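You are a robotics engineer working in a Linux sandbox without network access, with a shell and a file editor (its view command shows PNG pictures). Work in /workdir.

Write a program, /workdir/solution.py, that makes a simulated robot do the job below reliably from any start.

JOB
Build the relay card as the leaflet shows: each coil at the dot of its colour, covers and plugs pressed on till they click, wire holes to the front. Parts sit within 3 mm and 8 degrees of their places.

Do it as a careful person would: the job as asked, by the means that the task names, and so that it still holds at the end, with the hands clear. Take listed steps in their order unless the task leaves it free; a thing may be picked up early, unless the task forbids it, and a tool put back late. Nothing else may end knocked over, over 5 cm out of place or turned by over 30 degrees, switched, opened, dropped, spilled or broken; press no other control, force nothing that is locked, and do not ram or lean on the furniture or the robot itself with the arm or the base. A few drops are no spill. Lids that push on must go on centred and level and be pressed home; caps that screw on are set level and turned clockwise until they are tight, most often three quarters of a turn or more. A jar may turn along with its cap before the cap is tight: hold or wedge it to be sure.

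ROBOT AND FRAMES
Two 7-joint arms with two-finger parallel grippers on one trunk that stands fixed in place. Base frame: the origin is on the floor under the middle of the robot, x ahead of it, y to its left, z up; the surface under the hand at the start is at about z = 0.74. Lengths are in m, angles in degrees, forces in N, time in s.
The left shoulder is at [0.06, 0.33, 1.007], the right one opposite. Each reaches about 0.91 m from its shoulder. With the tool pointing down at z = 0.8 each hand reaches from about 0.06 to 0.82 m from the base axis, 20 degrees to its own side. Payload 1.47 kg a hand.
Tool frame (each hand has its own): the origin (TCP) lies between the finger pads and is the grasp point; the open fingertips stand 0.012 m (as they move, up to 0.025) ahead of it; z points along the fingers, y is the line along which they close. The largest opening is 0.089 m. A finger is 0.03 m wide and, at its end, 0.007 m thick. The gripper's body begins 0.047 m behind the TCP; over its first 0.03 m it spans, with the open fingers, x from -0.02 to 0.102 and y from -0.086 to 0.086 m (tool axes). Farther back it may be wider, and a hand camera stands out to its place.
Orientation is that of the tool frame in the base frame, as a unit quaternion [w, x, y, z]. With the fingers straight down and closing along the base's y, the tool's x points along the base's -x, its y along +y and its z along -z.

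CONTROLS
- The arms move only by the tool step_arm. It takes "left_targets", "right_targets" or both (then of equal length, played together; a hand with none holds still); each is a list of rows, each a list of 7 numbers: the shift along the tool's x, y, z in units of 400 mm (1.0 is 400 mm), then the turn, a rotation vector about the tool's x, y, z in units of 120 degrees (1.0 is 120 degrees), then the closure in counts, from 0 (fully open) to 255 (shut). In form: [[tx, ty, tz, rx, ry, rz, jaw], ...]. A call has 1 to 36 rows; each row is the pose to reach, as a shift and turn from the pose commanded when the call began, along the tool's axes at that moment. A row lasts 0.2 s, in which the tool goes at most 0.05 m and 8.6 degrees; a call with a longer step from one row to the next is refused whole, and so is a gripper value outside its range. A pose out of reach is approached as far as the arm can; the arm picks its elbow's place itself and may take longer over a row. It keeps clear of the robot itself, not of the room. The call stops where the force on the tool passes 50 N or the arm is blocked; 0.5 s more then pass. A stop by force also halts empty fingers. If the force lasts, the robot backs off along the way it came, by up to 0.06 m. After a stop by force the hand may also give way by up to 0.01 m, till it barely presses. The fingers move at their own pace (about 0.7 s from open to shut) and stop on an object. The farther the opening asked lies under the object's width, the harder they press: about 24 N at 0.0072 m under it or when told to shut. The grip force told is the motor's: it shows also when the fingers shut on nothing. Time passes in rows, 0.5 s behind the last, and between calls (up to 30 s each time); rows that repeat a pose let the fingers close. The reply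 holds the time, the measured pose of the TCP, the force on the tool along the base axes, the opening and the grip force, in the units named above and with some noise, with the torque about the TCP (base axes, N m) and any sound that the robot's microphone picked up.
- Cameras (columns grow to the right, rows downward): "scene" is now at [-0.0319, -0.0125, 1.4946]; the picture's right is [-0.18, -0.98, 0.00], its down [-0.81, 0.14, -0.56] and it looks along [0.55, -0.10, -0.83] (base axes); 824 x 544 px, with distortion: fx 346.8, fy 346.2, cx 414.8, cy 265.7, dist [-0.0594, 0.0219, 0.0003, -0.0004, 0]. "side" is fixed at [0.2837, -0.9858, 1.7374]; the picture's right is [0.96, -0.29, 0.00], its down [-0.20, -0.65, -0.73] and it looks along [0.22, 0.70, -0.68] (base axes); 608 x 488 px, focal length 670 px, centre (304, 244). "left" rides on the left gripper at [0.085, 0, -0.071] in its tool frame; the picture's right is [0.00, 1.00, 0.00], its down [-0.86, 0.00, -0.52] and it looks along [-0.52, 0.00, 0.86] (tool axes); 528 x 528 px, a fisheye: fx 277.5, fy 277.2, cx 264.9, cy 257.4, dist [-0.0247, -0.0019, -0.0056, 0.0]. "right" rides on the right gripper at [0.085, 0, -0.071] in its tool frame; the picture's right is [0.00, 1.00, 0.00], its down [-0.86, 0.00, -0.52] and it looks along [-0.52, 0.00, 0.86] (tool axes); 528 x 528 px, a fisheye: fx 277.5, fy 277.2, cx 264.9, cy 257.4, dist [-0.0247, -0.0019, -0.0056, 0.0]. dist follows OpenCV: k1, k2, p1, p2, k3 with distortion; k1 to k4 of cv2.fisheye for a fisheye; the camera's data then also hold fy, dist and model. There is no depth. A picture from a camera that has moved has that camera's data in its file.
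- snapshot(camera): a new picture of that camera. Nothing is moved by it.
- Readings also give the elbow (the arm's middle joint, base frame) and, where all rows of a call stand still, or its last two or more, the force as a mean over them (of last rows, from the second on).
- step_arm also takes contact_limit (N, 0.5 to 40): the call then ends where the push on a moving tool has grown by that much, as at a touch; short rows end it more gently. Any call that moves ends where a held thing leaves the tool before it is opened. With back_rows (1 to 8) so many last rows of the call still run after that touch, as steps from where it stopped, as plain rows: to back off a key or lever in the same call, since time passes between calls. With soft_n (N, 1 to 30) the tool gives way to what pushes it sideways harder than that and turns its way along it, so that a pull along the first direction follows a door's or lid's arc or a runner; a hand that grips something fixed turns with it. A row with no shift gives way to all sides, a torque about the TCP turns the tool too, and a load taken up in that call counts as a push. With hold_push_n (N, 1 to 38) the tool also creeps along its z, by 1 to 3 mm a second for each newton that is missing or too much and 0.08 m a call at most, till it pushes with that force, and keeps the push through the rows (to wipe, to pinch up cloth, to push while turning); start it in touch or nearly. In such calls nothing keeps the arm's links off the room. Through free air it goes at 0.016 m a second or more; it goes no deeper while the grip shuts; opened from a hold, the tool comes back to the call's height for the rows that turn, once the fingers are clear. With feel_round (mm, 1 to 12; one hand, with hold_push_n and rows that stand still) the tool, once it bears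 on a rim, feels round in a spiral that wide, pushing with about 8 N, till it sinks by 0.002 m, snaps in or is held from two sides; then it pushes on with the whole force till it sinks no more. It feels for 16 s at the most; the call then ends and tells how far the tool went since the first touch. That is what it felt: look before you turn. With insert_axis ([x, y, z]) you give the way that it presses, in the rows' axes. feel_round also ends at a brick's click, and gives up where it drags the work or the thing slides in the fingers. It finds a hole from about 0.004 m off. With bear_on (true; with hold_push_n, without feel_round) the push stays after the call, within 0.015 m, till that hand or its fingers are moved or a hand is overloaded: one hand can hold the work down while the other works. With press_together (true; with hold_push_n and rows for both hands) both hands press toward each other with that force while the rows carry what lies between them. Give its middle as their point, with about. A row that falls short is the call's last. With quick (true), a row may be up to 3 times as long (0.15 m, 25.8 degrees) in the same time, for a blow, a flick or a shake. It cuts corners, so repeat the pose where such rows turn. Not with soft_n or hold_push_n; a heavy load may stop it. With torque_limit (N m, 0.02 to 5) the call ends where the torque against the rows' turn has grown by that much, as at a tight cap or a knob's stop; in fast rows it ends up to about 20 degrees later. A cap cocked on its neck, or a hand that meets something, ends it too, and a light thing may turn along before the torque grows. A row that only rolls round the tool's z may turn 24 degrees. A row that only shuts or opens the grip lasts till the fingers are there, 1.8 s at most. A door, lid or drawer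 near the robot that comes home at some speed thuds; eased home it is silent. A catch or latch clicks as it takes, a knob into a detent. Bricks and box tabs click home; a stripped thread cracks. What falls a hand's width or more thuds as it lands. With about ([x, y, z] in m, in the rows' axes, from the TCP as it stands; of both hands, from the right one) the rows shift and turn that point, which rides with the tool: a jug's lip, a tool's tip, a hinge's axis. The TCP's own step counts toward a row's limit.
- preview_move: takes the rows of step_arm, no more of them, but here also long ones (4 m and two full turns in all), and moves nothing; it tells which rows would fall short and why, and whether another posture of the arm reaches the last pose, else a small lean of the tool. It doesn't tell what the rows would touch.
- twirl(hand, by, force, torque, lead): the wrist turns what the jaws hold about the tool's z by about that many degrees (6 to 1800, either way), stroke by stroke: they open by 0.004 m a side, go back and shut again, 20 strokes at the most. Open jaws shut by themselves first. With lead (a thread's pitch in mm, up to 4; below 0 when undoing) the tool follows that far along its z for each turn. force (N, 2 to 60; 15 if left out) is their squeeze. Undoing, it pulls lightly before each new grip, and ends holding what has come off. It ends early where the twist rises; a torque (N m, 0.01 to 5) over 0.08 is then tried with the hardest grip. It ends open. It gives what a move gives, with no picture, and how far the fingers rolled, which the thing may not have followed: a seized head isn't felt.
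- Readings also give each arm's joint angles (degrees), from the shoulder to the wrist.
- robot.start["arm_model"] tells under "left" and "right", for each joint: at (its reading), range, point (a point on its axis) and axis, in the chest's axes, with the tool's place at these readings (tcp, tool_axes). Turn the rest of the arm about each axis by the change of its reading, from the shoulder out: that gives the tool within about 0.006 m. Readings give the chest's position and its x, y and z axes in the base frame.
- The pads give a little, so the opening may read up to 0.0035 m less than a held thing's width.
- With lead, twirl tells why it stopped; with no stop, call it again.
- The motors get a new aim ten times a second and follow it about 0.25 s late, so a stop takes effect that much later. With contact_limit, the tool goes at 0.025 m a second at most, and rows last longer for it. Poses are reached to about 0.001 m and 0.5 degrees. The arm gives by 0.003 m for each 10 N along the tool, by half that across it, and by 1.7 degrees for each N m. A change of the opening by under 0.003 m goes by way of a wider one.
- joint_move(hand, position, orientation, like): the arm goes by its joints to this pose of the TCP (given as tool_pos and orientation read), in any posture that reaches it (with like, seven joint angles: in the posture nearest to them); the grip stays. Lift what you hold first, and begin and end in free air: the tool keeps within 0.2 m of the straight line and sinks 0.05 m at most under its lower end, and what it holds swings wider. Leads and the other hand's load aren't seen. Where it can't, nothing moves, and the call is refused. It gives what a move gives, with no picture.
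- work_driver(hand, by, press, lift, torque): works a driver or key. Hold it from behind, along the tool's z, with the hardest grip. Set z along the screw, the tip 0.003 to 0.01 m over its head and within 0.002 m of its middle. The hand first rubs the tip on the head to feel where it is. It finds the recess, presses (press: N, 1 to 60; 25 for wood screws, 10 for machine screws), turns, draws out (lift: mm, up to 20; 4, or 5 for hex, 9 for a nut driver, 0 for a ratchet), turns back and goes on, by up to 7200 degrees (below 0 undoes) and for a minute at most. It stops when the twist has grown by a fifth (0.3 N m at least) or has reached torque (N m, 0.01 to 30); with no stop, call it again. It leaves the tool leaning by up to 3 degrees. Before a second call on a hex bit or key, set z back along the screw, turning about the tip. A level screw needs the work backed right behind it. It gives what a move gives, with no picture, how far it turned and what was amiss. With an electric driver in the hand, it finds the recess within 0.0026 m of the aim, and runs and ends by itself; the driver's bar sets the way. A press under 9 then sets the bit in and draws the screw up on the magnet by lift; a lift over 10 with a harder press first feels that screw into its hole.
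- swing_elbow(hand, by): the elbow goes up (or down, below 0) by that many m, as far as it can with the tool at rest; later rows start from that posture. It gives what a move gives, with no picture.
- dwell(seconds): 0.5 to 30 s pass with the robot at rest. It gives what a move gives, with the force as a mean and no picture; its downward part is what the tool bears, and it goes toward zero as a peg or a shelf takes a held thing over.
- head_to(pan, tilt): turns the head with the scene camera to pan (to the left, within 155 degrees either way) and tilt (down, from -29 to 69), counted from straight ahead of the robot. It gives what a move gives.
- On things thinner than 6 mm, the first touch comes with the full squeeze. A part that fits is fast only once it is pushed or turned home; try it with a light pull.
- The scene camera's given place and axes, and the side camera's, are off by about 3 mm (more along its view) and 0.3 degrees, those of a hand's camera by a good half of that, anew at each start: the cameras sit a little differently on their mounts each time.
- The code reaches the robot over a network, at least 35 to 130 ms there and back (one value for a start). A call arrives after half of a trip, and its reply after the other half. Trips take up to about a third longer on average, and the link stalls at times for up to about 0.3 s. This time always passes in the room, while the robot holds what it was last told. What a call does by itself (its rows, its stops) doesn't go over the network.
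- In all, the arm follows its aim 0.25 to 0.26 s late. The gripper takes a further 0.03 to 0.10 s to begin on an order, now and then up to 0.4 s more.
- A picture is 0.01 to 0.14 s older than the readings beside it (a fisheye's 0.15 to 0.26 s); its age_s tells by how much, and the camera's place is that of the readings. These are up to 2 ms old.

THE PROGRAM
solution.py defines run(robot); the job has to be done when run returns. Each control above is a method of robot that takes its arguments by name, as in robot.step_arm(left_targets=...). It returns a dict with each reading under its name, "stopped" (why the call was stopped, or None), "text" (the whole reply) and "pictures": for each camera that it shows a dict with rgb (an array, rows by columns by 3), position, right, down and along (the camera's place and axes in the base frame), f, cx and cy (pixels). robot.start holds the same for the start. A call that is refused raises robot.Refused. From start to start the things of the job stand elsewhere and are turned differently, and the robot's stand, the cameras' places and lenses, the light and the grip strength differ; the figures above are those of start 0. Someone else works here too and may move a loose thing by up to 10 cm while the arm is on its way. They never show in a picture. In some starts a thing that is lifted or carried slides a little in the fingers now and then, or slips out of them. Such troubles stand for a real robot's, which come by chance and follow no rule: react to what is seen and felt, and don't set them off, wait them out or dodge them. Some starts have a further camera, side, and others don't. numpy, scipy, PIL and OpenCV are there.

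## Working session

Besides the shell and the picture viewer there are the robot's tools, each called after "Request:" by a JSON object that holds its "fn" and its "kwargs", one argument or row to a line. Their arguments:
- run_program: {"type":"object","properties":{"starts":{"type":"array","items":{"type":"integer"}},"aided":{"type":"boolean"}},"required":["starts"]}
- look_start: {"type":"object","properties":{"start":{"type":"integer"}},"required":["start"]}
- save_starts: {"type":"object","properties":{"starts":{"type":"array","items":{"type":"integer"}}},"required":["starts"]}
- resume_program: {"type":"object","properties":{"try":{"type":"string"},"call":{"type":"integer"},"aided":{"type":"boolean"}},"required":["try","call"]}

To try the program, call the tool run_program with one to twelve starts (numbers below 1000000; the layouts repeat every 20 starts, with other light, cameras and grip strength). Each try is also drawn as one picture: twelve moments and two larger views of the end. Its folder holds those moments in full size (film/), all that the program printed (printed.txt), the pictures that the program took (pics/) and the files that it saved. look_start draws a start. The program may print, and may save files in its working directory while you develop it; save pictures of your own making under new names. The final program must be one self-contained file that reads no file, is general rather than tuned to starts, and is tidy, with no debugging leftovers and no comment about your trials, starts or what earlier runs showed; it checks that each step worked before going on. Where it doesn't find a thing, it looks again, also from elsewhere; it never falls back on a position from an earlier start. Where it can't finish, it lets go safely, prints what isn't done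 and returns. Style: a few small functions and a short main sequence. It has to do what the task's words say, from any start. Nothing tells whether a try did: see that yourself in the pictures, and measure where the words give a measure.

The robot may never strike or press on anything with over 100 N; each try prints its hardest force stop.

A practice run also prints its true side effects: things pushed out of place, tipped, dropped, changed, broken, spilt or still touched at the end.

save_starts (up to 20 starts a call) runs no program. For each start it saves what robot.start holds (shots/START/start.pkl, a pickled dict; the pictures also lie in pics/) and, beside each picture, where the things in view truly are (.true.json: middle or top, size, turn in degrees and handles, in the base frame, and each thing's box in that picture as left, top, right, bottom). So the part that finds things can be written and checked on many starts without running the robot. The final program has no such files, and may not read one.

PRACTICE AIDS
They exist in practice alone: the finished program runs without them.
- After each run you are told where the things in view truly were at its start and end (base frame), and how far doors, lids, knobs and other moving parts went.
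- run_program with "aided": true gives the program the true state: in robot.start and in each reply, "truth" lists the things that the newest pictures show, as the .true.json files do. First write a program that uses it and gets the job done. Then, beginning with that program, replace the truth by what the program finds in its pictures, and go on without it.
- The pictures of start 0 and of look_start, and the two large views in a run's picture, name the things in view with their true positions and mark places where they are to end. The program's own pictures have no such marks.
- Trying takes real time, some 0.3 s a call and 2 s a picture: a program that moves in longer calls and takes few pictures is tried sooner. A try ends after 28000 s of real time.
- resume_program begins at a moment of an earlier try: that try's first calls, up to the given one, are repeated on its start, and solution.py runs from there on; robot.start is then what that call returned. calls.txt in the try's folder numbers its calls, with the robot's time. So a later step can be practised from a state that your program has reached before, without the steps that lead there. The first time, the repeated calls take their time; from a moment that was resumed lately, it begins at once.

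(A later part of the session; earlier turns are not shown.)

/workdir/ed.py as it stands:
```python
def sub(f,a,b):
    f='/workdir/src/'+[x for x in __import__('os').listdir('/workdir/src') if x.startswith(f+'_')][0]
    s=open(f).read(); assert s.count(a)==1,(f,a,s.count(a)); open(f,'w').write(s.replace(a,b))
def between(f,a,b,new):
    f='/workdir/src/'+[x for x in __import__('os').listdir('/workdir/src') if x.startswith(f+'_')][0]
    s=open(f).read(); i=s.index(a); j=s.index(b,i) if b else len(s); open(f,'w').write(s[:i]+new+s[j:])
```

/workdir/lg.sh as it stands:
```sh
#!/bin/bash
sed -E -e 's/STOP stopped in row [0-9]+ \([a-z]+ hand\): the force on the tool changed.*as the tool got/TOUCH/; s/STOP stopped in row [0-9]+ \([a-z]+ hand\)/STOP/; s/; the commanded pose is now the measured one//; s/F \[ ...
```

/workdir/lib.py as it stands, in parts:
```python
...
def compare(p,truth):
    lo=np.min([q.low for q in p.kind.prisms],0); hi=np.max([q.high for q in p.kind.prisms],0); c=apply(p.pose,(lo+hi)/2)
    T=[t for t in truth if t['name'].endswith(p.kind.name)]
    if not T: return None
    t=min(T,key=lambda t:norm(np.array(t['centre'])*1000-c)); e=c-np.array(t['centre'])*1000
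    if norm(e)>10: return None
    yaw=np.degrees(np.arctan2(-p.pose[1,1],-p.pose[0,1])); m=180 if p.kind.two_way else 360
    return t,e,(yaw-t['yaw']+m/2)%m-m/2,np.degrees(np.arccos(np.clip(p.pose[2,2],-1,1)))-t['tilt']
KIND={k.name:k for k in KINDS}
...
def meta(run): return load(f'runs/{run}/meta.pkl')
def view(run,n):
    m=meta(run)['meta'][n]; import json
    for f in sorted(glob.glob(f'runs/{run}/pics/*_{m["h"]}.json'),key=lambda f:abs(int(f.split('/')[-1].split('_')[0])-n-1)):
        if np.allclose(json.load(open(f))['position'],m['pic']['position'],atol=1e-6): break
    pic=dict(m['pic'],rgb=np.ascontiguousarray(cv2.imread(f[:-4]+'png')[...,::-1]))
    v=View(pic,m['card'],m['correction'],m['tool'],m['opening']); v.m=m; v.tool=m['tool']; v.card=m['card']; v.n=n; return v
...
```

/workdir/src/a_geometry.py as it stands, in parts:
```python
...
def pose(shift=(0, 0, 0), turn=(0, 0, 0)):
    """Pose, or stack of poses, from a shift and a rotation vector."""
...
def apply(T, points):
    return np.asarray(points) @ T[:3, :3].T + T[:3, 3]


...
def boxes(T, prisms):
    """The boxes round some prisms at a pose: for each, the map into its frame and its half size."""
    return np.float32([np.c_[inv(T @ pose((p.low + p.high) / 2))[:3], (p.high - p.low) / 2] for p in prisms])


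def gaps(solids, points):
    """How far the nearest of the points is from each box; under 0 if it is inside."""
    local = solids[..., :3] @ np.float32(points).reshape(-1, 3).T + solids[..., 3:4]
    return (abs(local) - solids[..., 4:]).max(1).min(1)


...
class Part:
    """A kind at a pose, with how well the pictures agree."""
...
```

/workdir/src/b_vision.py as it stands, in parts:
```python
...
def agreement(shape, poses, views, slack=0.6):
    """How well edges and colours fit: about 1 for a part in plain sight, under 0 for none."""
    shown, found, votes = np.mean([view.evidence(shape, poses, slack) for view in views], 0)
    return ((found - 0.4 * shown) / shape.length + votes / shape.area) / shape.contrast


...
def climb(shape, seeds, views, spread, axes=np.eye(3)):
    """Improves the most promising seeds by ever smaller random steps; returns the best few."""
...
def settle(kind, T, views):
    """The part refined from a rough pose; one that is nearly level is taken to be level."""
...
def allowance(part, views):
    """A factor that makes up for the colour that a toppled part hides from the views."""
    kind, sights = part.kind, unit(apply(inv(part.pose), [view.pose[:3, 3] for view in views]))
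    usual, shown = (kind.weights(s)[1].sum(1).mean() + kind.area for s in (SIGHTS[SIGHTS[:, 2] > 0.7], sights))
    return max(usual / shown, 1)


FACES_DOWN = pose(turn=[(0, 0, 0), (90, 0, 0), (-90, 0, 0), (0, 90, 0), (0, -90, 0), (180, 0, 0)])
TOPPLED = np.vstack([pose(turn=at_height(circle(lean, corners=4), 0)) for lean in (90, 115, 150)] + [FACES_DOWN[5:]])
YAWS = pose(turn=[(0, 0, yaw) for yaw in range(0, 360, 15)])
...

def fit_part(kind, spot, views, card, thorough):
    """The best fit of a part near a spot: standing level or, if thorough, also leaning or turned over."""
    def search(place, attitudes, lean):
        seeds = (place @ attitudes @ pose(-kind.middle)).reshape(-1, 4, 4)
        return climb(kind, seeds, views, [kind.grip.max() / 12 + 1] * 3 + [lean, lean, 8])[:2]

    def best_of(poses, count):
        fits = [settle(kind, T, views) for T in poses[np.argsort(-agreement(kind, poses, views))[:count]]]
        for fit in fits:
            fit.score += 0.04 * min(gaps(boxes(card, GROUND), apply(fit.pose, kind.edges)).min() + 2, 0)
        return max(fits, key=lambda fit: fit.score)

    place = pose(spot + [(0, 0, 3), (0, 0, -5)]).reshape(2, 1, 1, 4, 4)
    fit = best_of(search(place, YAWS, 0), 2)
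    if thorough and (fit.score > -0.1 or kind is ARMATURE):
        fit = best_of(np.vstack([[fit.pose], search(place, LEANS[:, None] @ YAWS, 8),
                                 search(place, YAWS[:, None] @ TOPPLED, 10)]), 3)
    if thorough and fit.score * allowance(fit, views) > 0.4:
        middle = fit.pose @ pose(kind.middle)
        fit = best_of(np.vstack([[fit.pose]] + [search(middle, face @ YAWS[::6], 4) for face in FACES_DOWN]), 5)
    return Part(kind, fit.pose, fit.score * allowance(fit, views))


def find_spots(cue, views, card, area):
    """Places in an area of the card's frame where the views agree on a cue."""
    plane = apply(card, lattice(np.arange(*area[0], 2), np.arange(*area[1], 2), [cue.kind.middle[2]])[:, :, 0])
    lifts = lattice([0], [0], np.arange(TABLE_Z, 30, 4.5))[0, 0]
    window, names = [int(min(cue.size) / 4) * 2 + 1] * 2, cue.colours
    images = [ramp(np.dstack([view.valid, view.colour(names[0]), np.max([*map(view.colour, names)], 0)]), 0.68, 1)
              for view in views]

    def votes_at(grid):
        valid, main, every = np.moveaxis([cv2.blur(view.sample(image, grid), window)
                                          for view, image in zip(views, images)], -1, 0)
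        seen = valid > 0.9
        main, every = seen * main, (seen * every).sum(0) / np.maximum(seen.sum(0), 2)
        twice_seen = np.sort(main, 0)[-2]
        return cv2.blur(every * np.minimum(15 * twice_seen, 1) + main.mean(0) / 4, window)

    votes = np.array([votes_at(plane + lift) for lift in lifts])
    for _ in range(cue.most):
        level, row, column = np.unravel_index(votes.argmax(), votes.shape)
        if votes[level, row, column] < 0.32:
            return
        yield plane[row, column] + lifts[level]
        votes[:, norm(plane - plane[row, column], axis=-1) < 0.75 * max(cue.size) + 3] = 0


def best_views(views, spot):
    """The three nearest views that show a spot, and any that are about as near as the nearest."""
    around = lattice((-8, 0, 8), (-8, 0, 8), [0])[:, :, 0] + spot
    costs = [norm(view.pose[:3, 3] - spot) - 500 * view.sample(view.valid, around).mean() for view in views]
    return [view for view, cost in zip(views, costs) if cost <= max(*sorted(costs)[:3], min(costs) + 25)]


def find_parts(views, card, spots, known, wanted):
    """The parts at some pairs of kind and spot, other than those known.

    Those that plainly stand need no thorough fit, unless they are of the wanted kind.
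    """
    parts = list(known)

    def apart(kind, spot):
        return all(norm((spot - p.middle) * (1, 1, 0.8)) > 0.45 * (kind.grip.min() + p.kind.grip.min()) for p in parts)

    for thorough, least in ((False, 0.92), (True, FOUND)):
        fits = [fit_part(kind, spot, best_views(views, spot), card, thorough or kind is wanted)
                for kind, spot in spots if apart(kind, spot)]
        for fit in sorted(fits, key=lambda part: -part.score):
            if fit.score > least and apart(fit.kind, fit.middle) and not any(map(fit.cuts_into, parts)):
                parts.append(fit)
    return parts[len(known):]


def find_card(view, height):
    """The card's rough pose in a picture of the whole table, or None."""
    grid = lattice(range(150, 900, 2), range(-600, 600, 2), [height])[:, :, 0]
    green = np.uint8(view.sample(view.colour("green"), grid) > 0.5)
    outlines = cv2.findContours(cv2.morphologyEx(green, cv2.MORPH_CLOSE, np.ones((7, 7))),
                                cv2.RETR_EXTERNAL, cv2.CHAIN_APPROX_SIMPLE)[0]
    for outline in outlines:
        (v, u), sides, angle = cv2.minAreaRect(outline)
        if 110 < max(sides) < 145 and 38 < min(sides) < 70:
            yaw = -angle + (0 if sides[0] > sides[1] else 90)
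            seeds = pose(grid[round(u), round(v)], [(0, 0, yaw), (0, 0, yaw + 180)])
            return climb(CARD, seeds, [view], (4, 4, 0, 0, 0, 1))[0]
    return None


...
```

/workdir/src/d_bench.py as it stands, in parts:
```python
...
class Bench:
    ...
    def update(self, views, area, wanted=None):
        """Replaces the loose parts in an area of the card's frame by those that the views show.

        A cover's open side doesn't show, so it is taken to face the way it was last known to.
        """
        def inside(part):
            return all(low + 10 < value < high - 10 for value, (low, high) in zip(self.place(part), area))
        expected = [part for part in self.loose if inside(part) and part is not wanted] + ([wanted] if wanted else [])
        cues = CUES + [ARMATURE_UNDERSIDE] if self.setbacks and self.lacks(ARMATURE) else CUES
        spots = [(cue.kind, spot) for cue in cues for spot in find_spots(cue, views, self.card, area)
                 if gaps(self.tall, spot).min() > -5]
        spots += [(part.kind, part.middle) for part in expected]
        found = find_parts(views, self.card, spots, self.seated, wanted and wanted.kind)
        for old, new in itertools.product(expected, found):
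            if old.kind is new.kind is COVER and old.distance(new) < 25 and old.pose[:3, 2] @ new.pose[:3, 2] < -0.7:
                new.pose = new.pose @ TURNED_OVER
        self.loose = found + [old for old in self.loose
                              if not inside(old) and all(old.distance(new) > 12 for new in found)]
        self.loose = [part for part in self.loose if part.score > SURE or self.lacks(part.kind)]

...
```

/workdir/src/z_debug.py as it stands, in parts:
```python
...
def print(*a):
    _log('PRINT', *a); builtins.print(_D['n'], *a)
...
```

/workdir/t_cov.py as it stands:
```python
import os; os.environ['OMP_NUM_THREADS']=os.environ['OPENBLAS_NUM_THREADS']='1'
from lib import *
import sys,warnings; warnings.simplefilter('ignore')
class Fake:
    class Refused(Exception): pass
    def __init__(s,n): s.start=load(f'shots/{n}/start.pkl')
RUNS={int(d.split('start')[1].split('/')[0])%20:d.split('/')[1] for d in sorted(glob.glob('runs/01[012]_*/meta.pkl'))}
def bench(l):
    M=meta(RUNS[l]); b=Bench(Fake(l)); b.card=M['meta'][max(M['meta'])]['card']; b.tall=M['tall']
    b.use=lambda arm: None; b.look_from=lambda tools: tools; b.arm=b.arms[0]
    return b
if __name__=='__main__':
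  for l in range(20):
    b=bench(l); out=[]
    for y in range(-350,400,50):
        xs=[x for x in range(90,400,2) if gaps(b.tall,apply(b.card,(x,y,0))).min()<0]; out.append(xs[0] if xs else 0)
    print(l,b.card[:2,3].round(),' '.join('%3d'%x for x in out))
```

View /workdir/o.png

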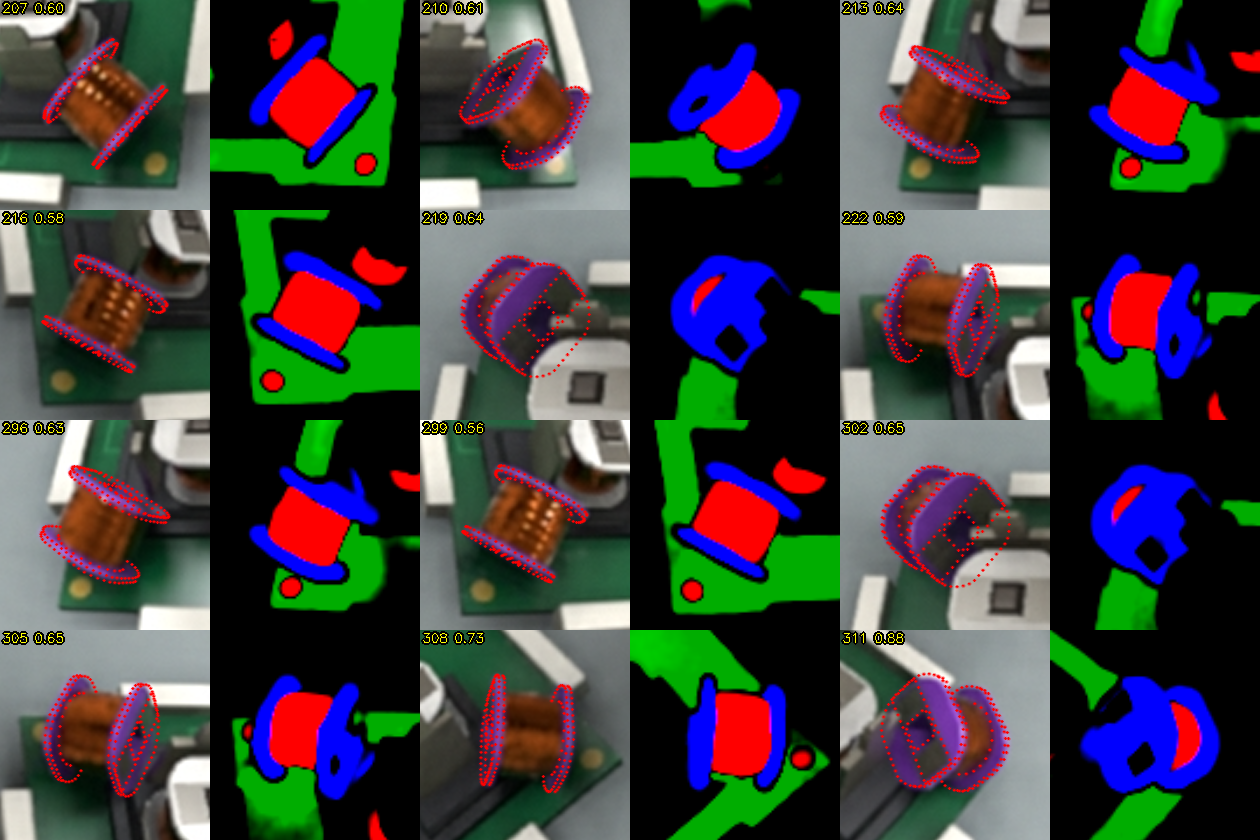

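```bash
cd /workdir && cat > e7.py <<'E'
from ed import *
between('b','def fit_part(','def find_spots','''def fit_part(guess, views, card, thorough):
    """The best fit of a part near a guess: standing level or, if thorough, also leaning or turned over."""
    kind = guess.kind

    def search(place, attitudes, lean, anchor=kind.middle):
        seeds = (place @ attitudes @ pose(-anchor)).reshape(-1, 4, 4)
        return climb(kind, seeds, views, [kind.grip.max() / 12 + 1] * 3 + [lean, lean, 8])[:2]

    def best_of(poses, count):
        fits = [settle(kind, T, views) for T in poses[np.argsort(-agreement(kind, poses, views))[:count]]]
        for fit in fits:
            fit.score += 0.06 * min(gaps(boxes(card, GROUND), apply(fit.pose, kind.edges)).min() + 2, 0)
        return max(fits, key=lambda fit: fit.score)

    place = pose(guess.middle + [(0, 0, 3), (0, 0, -5)]).reshape(2, 1, 1, 4, 4)
    fit = best_of(search(place, YAWS, 0), 2)
    if thorough and (fit.score > -0.1 or kind is ARMATURE or guess.score):
        toppled = [search(place, YAWS[:, None] @ TOPPLED, 10, anchor) for anchor in (kind.middle, kind.edges.mean(0))]
        fit = best_of(np.vstack([[fit.pose, guess.pose], search(place, LEANS[:, None] @ YAWS, 8), *toppled,
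                                 search(guess.pose, pose(kind.middle), 4)]), 3)
    if thorough and fit.score * allowance(fit, views) > 0.4:
        middle = fit.pose @ pose(kind.middle)
        fit = best_of(np.vstack([[fit.pose]] + [search(middle, face @ YAWS[::6], 4) for face in FACES_DOWN]), 5)
    return Part(kind, fit.pose, fit.score * allowance(fit, views))


''')
sub('b','for lean in (90, 115, 150)]','for lean in (60, 90, 115, 150)]')
sub('b','''def find_spots(cue, views, card, area):
    """Places in an area of the card's frame where the views agree on a cue."""''','''def guesses_by(cue, views, card, area):
    """Yields guesses at parts wherever the views agree on a cue, in an area of the card's frame."""''')
sub('b','yield plane[row, column] + lifts[level]','yield Part(cue.kind, pose(plane[row, column] + lifts[level] - cue.kind.middle), score=0)')
between('b','def find_parts(','def find_card','''def find_parts(views, card, guesses, known, wanted):
    """The parts that there are near some guesses, other than those known.

    Those that plainly stand need no thorough fit, unless they are of the wanted kind.
    """
    parts = list(known)

    def apart(new):
        return all(norm((new.middle - p.middle) * (1, 1, 0.8)) > 0.45 * (new.kind.grip.min() + p.kind.grip.min())
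                   for p in parts)

    for thorough, least in ((False, 0.92), (True, FOUND)):
        fits = [fit_part(guess, best_views(views, guess.middle), card, thorough or guess.kind is wanted)
                for guess in filter(apart, guesses)]
        for fit in sorted(fits, key=lambda part: -part.score):
            if fit.score > least and apart(fit) and not any(map(fit.cuts_into, parts)):
                parts.append(fit)
    return parts[len(known):]


''')
between('d','        spots = [(cue.kind, spot)','        for old, new in itertools.product','''        guesses = [guess for cue in cues for guess in guesses_by(cue, views, self.card, area)
                   if gaps(self.tall, guess.middle).min() > -5]
        found = find_parts(views, self.card, guesses + expected, self.seated, wanted and wanted.kind)
''')
E
python e7.py; cat > t_lie2.py <<'E'
"""re-run recorded updates whose area holds a toppled part; only guesses near it"""
from t_cov import *
import lib; cv2.setNumThreads(1)
for run in sys.argv[1:]:
    M=meta(run); last={}; cnt={}
    for e in M['events']:
        if e[0]!='update': continue
        ms=[M['meta'][n] for n in e[1]]; card=ms[0]['card']; seated=[Part(KIND[k],T) for k,T in ms[-1]['seated']]
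        tr=list({(t['name'],tuple(np.round(t['centre'],2))):t for m in ms for t in m['truth'] or []}.values()); V=None
        for t in tr:
            P=np.array(t['centre'])*1000; q=apply(inv(card),P); k=[k for k in KINDS if t['name'].endswith(k.name)][0]
            if t['tilt']<50 or (k.two_way and t['tilt']>172) or not all(lo+12<u<hi-12 for u,(lo,hi) in zip(q,e[2])): continue
            key=(k.name,tuple((P/15).round()),round(t['tilt'],-1)); cnt[key]=cnt.get(key,0)+1
            if cnt[key]>(8 if k is not PLUG and k is not COVER else 3): continue
            V=V or [view(run,n) for n in e[1]]
            area=[(u-30,u+30) for u in q[:2]]
            G=[g for c in CUES+[ARMATURE_UNDERSIDE] if c.kind is k for g in guesses_by(c,V,card,area) if norm((g.middle-P)[:2])<22]; ng=len(G)
            if key in last: G.append(last[key])
            F=[p for p in find_parts(V,card,G,seated,k) if norm(p.middle-P)<20]; s='MISS'
            if F:
                r=compare(F[0],[t]); last[key]=F[0]
                s='%.2f '%F[0].score+('WRONG' if not r else 'e%.1f tilt%d'%(norm(r[1]),min(abs(r[3]),abs(180-2*t['tilt']-r[3]) if k.two_way else 999)))
            else: last.pop(key,None)
            print(run,e[1][0],len(V),k.name,q.round(),t['tilt'],'g',ng,s,flush=True)
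E
(timeout 570 python t_lie2.py 012_start90 012_start96 012_start93 009_start29 > o1.txt 2>&1 &) ; timeout 570 python t_lie2.py 012_start97 012_start86 009_start36 009_start24  > o2.txt 2>&1; sleep 60; cat o1.txt o2.txt
```

```text
012_start90 544 8 armature [-51.  54.   8.] 151 g 4 0.72 e0.6 tilt1
012_start90 639 8 armature [-51.  54.   8.] 151 g 4 0.69 e0.8 tilt2
012_start90 700 8 armature [-51.  54.   8.] 151 g 4 0.75 e0.7 tilt0
012_start90 795 8 armature [-51.  54.   8.] 151 g 4 0.72 e1.0 tilt1
012_start90 838 8 armature [-51.  54.   8.] 151 g 4 0.70 e0.8 tilt2
012_start90 945 8 armature [-51.  54.   8.] 151 g 4 0.69 e0.8 tilt2
012_start90 1000 8 armature [-51.  54.   8.] 151 g 4 0.73 e0.8 tilt0
012_start96 172 8 purple coil [-58. 127.   8.] 169 g 1 1.07 e1.3 tilt0
012_start96 224 2 purple coil [-58. 127.   8.] 169 g 1 1.07 e1.4 tilt0
012_start96 349 8 armature [37. 66. 16.] 68 g 7 0.79 e1.7 tilt0
012_start96 399 2 armature [37. 66. 16.] 68 g 7 1.03 e0.8 tilt2
012_start96 407 2 armature [37. 66. 16.] 68 g 8 0.86 e1.4 tilt0
012_start96 407 4 armature [37. 66. 16.] 68 g 8 0.90 e1.4 tilt0
012_start96 529 8 armature [ 7. -0.  9.] 134 g 3 0.76 e2.3 tilt0
012_start96 555 8 armature [ 7. -0.  9.] 134 g 4 0.76 e1.0 tilt1
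012_start96 585 2 armature [ 7. -0.  9.] 134 g 3 0.78 e0.9 tilt0
012_start96 599 2 armature [ 7. -0.  9.] 134 g 3 0.80 e1.7 tilt0
012_start96 599 4 armature [ 7. -0.  9.] 134 g 5 0.77 e1.6 tilt0
012_start96 599 6 armature [ 7. -0.  9.] 134 g 4 0.72 e1.4 tilt0
012_start96 635 2 armature [-129.    8.    5.] 112 g 2 0.86 e2.2 tilt0
012_start96 635 4 armature [-129.    8.    5.] 112 g 2 0.80 e1.3 tilt0
012_start96 635 6 armature [-129.    8.    5.] 112 g 2 0.81 e1.3 tilt0
012_start96 672 2 armature [-129.    8.    5.] 112 g 2 0.90 e1.1 tilt0
012_start97 137 8 purple coil [ 39. 113.  14.] 61 g 1 0.68 e1.1 tilt0
012_start97 207 2 purple coil [ 39. 113.  14.] 62 g 2 0.74 e2.1 tilt2
012_start97 207 4 purple coil [ 39. 113.  14.] 62 g 1 0.77 e1.2 tilt2
012_start97 207 6 purple coil [ 39. 113.  14.] 62 g 1 0.70 e0.8 tilt2
012_start97 226 8 purple coil [ 39. 113.  14.] 62 g 2 0.78 e1.4 tilt2
012_start97 296 2 purple coil [ 39. 113.  14.] 62 g 1 0.77 e0.7 tilt2
012_start97 296 4 purple coil [ 39. 113.  14.] 62 g 1 0.70 e0.7 tilt2
012_start97 296 6 purple coil [ 39. 113.  14.] 62 g 1 0.75 e1.0 tilt1
012_start97 694 8 armature [-31. 114.   5.] 180 g 2 0.80 e1.1 tilt0
012_start97 785 8 armature [-31. 114.   5.] 180 g 3 0.85 e1.1 tilt0
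012_start97 907 8 armature [-31. 114.   5.] 180 g 3 0.88 e1.0 tilt0
012_start97 1055 8 armature [-31. 114.   5.] 180 g 2 0.79 e1.2 tilt0
012_start97 1179 8 armature [-31. 114.   5.] 180 g 3 0.85 e1.1 tilt0
012_start97 1281 8 armature [-31. 114.   5.] 180 g 3 0.88 e0.9 tilt0
012_start97 1330 8 armature [-31. 114.   5.] 180 g 2 0.80 e1.1 tilt0
012_start97 1425 8 armature [-31. 114.   5.] 180 g 3 0.85 e1.2 tilt0
012_start86 108 8 white coil [  8. 151.  11.] 159 g 1 0.95 e1.6 tilt0
012_start86 132 2 white coil [  8. 151.  11.] 159 g 1 0.87 e2.3 tilt0
009_start36 537 6 cover [ -47. -169.   20.] 90 g 1 1.09 e1.0 tilt0
009_start36 580 6 cover [ -47. -169.   20.] 90 g 1 1.04 e1.8 tilt0
009_start36 624 6 cover [ -47. -169.   20.] 90 g 1 1.16 e1.4 tilt0
009_start24 653 6 cover [-94. -83.  13.] 90 g 1 1.12 e1.4 tilt0
009_start24 740 2 cover [-94. -83.  13.] 90 g 1 1.10 e1.1 tilt0
009_start24 756 6 cover [-94. -83.  13.] 90 g 1 1.08 e1.6 tilt0
009_start24 894 6 plug [-89. -52.   3.] 90 g 2 1.09 e1.8 tilt0
009_start24 960 2 plug [-89. -52.   3.] 90 g 3 1.05 e1.9 tilt0
```

```bash
cd /workdir && tail -n +24 o1.txt; for s in 82 90 94 97; do echo "## $s"; ./lg.sh 012_start$s | grep -v -E "snap (left|right)|> shows" | grep -B16 "^PRINT Setback: stopped.*left the tool" | grep -E "plan_move|pick|g[12][0-9]|^--" | grep -v "w0.[0-9] g[0-9]* *$" | cut -c1-190 | head -24; done
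```

```text
## 82
> plan_move -> [cover(-134.2 10.5 -2.3|-89.8 0 0.0)1.25 left G[0.0 (0 0 45.0|0.0 0 0) w34.5 o46] (19.0 -90.0 4.0|0 0 0.0) True] cpu0.0
 929 1870s l j (-134.1 10.1 90.1|-89.8 0 0.2) w0.1 g22 J[44, -6, 5, 146, 1, 40, 139] d5 
 935 1878s l s (-134.0 10.5 43.0|-89.8 -0.1 0.1) w35.1 g28 
 936 1880s l s (-134.2 11.0 62.2|-89.8 0 0.2) w35.1 g27 {'cont': 12} 
> pick -> (-0.3 0 -45.7|0.0 0.1 0) cpu0.4
 938 1882s l j (-134.9 11.3 102.1|-90.6 -0.1 0.1) w0.2 g23 J[44, -7, 6, 145, 1, 42, 138] d274 STOP stopped (left hand): the held thing left the tool
--
> plan_move -> [cover(-134.6 9.5 39.3|179.4 0 -180.0)1.26 left G[4.0 (20.9 0 8.7|0 -60.0 180.0) w34.5 o46] (-120.3 24.7 19.6|45.0 -90.0 0) False] cpu0.4
 1059 2113s l j (-110.2 169.7 147.9|160.0 0 0) w0.0 g21 J[25, -30, 1, 156, 0, 54, 5] d1 
 1060 2117s l j (-177.6 10.1 77.1|179.4 60.1 0) F [ 1.1 1.3 -0.5] w0.0 g21 J[62, 0, 23, 158, -83, 60, 154] d6 
 1066 2124s l s (-155.8 10.1 30.0|179.6 60.0 0.1) w34.9 g28 
 1067 2126s l s (-155.3 10.1 51.9|179.6 60.0 0.1) F [-0.5 -1.3 0.1] w34.9 g28 {'cont': 12} 
> pick -> (-18.1 0 -14.0|0 -60.0 -180.0) cpu0.4
 1068 2127s l s (-156.3 9.8 103.7|179.6 60.0 0.1) w34.9 g28 
 1069 2130s l j (-119.0 167.5 128.3|167.7 9.6 0.3) F [-0.5 -0.4 1.2] w0.0 g21 J[32, -38, -5, 167, -8, 41, 21] d16 STOP stopped (left hand): the held thing left the tool
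--
> plan_move -> [cover(-134.9 10.7 38.1|-179.9 0 -180.0)1.23 left G[4.0 (20.9 0 8.7|0 -60.0 180.0) w34.5 o46] (-120.3 24.7 19.6|45.0 -90.0 0) False] cpu0.4
 1191 2350s l j (-110.4 168.7 147.6|160.0 0.1 0) w0.0 g15 J[26, -30, 0, 156, 0, 54, 6] d0 
 1192 2353s l j (-178.0 10.2 75.7|-179.6 60.0 0.2) w0.0 g15 J[62, 1, 23, 157, -82, 61, 155] d7 
 1198 2361s l s (-156.4 10.9 30.5|-179.4 59.9 0.6) w34.7 g28 
 1199 2363s l s (-155.7 11.0 49.7|-179.5 59.9 0.4) w34.7 g28 {'cont': 12} 
> pick -> (-17.4 0 -14.7|0.0 -59.9 180.0) cpu0.5
 1200 2364s l s (-154.6 9.6 104.9|-179.4 59.7 0.6) w34.7 g28 
 1201 2368s l j (-109.5 168.3 147.3|160.0 -0.1 0.1) w34.7 g28 J[25, -29, 1, 156, 0, 54, 5] d1 
## 90
> plan_move -> [armature(-128.4 -25.2 -2.8|60.9 0 0)1.10 right G[0.0 (0 0 29.0|0.0 0 0) w13.8 o26] (14.3 30.0 28.5|0 0 0.0) True] cpu0.1
 409 741s r j (-128.4 -25.3 85.4|60.8 -0.4 -0.1) w0.0 g17 J[40, 8, -1, 131, 0, 41, 158] d1 
 415 748s r s (-128.6 -24.7 26.2|60.8 -0.1 -0.1) w14.3 g21 
 416 750s r s (-129.0 -25.3 45.9|60.8 -0.1 -0.1) w0.2 g18 {'cont': 12} 
> pick -> (-0.2 0 -29.1|0.0 0.1 0) cpu0.4
 417 751s r s (-127.8 -24.2 50.0|60.8 -0.6 -0.2) F [-0.2 0.2 1.8] w0.2 g17 STOP: the held thing left the tool
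## 94
> plan_move -> [armature(-84.2 -20.3 11.4|-81.6 33.8 180.0)0.73 right G[16.3 (-19.0 0 -9.0|180.0 -60.0 180.0) w21.6 o28] (-142.8 10.0 18.3|0.0 90.0 0) False] cpu1.2
 513 1019s r j (-109.7 -180.6 147.4|-159.8 0.2 -0.1) w0.1 g18 J[25, -30, 0, 156, 0, 53, 5] d0 
 514 1022s r j (-87.5 1.5 85.5|98.4 26.4 0.1) w0.1 g18 J[55, 17, 0, 118, -19, 67, 148] d1 
 520 1030s r s (-84.3 -10.1 30.1|98.3 25.9 0.2) w22.1 g22 
 521 1032s r s (-85.1 -9.3 50.3|98.3 26.0 0.1) w22.1 g22 {'cont': 12} 
> pick -> (-0.9 0 -21.0|-180.0 59.7 -180.0) cpu0.5
 522 1033s r s (-86.8 -8.3 102.9|98.4 25.9 0.2) w22.1 g22 
 523 1037s r j (-113.1 5.7 108.6|-89.1 -10.9 -0.1) F [-2.3 0. 0.3] w0.2 g18 J[50, 4, 3, 129, -8, 55, -33] d42 STOP stopped (right hand): the held thing left the tool
## 97
> plan_move -> [armature(-211.6 83.6 -12.5|-32.1 0 0)1.08 left G[0.0 (0 0 29.0|0.0 0 0) w13.8 o26] (14.3 90.0 28.5|0 0 0.0) True] cpu0.1
 768 1737s l j (-211.6 84.0 74.8|-32.3 -0.1 -0.1) w0.0 g15 J[53, -25, -1, 167, -1, 38, -160] d1 
 774 1745s l s (-211.9 84.0 16.8|-32.3 -0.1 -0.1) w14.0 g20 
 775 1746s l s (-211.4 83.6 36.1|-32.3 -0.1 -0.1) w14.0 g20 {'cont': 12} 
> pick -> (0.3 0 -29.6|0 0.1 0) cpu0.5
 776 1748s l s (-210.8 84.4 91.1|-32.3 -0.1 -0.1) w14.0 g20 
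 777 1750s l j (14.8 90.7 90.8|-0.2 0.1 -0.2) w0.2 g16 J[32, 6, -4, 132, 1, 42, -153] d4 STOP stopped (left hand): the held thing left the tool
 778 1750s l s (14.6 90.6 90.8|-0.2 0.1 -0.2) w0.2 g16 STOP: the held thing left the tool
--
> plan_move -> [armature(-59.4 304.8 -7.6|-6.0 -4.4 -27.6)0.97 left G[6.3 (5.0 0 30.5|0.0 0 0) w13.8 o20] (14.3 30.0 28.5|0 0 0.0) True] cpu0.6
 884 1965s l j (-56.0 330.2 89.1|-6.0 -4.5 -27.8) F [1.3 0.9 0. ] w0.0 g15 J[-18, -8, -3, 150, 34, 53, 128] d2 
 890 1972s l s (-55.2 318.4 20.5|-5.5 -3.9 -27.4) w14.2 g20 
 891 1974s l s (-55.1 317.7 39.9|-5.5 -3.9 -27.4) w14.2 g20 {'cont': 12} 
> pick -> (-4.8 0 -30.9|0 -0.6 0) cpu0.4
 892 1975s l s (-54.9 318.6 95.3|-5.6 -4.1 -27.7) w14.2 g20 
 893 1978s l j (4.2 211.0 94.1|-175.8 -2.1 -14.2) F [ 0.2 -1.1 0.2] w0.0 g16 J[2, 2, 16, 136, -16, 51, 34] d180 STOP stopped (left hand): the held thing left the tool
```

```bash
cd /workdir && ./lg.sh 012_start82 | grep -v -E "snap (left|right)|> shows" | grep -B11 "^PRINT Setback: the .* fell short" | cut -c1-250 | head -54; grep -c REFUSED runs/01[012]_*/log.txt | grep -v ":0"
```

```text
> pick -> (5.6 0 -36.5|0 0 0) cpu0.4
 1626 3283s l s (-117.8 88.0 87.7|3.8 14.1 -1.0) F [ 0.3 -0.4 -3.4] w18.1 g28 
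 1627 3287s l j (-109.9 168.4 147.3|160.0 -0.2 -0.1) w18.4 g28 J[25, -29, 1, 156, 1, 54, 5] d1 heard: pop
 1628 3291s l j (-44.0 30.4 90.4|0.0 -0.2 0.1) F [0.9 2.5 3.6] w18.4 g28 J[38, 4, 1, 135, 0, 41, -141] d1 
 1629 3292s l s (-38.0 26.6 77.9|0.0 -0.7 -0.3) F [ 1.6 2.2 23.8] w18.4 g28 
 1630 3293s l s (-38.0 26.5 77.9|0.0 -0.6 -0.3) F [ 1.7 1.8 23.9] w18.4 g28 
 1632 3294s l s (-37.6 26.2 78.6|-0.1 -0.8 -0.3) F [ 1. -0.3 1.6] w18.4 g28 {'cont': 4} TOUCH
> sink over 75.2
 1633 3295s l s (-37.7 26.1 78.1|-0.1 -0.7 -0.3) F [ 0.5 -0.3 2.2] w24.0 g0 
 1634 3296s l s (-40.2 27.2 102.6|-0.1 -0.7 -0.3) w24.0 g0 
 1635 3298s l s (-40.3 26.7 124.8|-0.1 -0.7 -0.3) w24.0 g0 
PRINT Setback: the left arm fell short.
--
 1803 3704s r s (-130.0 -159.6 52.5|1.0 -0.1 0.2) w18.5 g28 {'cont': 12} 
> pick -> (0.5 0 -36.1|0 0.1 0) cpu0.3
 1804 3705s r s (-130.6 -160.6 93.8|1.0 -0.1 0.2) w18.5 g28 
 1805 3707s r j (-39.6 29.2 93.3|0.0 -0.3 0.1) F [-0.4 0.4 -1. ] w18.5 g27 J[47, 18, 2, 116, -1, 46, -130] d2 
 1806 3709s r s (-31.9 31.7 84.9|-0.3 -1.4 0.7) F [-1.3 -7.9 33.6] w18.0 g28 
 1807 3709s r s (-31.8 31.8 84.8|-0.3 -1.4 0.7) F [-0.9 -7.2 33.6] w18.0 g28 
 1809 3711s r s (-31.5 31.8 81.0|-0.5 -1.5 0.5) w18.0 g28 {'cont': 4} TOUCH
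> sink over 77.6
 1810 3713s r s (-31.7 32.9 81.0|-0.5 -1.5 0.5) w29.5 g0 
 1811 3714s r s (-32.0 31.8 105.9|-0.5 -1.5 0.5) w29.5 g0 
 1812 3715s r s (-32.4 32.8 129.2|-0.5 -1.6 0.5) w29.5 g0 
PRINT Setback: the right arm fell short.
--
 2053 4319s r s (-129.1 -59.6 52.5|89.6 0 0.0) w14.9 g28 {'cont': 12} 
> pick -> (-0.2 0 -35.8|-90.0 0 0) cpu0.4
 2054 4320s r s (-131.1 -59.7 95.0|89.6 -0.1 -0.1) w14.7 g28 
 2055 4321s r j (-39.5 30.6 93.1|90.2 -0.1 -0.1) w14.7 g28 J[49, 18, 0, 115, 0, 47, 139] d0 
 2056 4322s r s (-31.7 34.5 80.5|89.9 -0.9 -1.1) F [ 1.2 -3.4 25.1] w14.7 g28 
 2057 4323s r s (-31.7 34.5 80.5|89.9 -0.9 -1.1) F [ 1.7 -2.3 24.2] w14.7 g28 
 2059 4325s r s (-31.4 34.5 80.8|89.9 -0.9 -1.2) F [ 0.5 -1.3 1.1] w14.7 g28 {'cont': 4} TOUCH
> sink over 77.4
 2060 4326s r s (-31.7 34.6 80.4|89.9 -0.9 -1.2) w26.7 g0 
 2061 4327s r s (-31.4 34.4 104.5|89.9 -0.9 -1.2) w26.7 g0 
 2062 4328s r s (-31.3 33.4 128.6|89.9 -0.9 -1.2) w26.7 g0 
PRINT Setback: the right arm fell short.
--
 2183 4563s r s (-93.8 -92.2 52.9|-133.9 -0.1 -0.2) w18.1 g28 {'cont': 12} 
> pick -> (-0.6 0 -36.4|0 0.1 0) cpu0.5
 2184 4564s r s (-94.0 -93.8 92.4|-134.1 -0.1 -0.2) w18.1 g28 
 2185 4568s r j (-39.1 30.0 92.9|-0.1 -0.2 -0.1) w18.1 g28 J[47, 18, 2, 115, -1, 47, -130] d2 
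 2186 4569s r s (-32.1 31.1 79.2|-0.5 -1.0 0.2) F [-0.7 -8.7 26.7] w18.1 g28 
 2187 4570s r s (-32.1 31.2 79.2|-0.5 -1.0 0.2) F [ 0.1 -8.1 25.5] w18.1 g28 
 2189 4571s r s (-31.6 31.1 79.6|-0.5 -1.1 0.3) w18.1 g28 {'cont': 4} TOUCH
> sink over 76.2
 2190 4572s r s (-32.0 31.3 78.5|-0.5 -1.1 0.2) F [ 0. -0.5 1.1] w29.7 g0 
 2191 4573s r s (-32.3 32.2 103.5|-0.5 -1.1 0.2) F [1.1 0.3 0.6] w29.7 g0 
 2192 4574s r s (-31.0 31.3 125.1|-0.5 -1.1 0.3) w29.7 g0 
PRINT Setback: the right arm fell short.
runs/012_start82/log.txt:4
runs/012_start91/log.txt:1
runs/012_start94/log.txt:1
```

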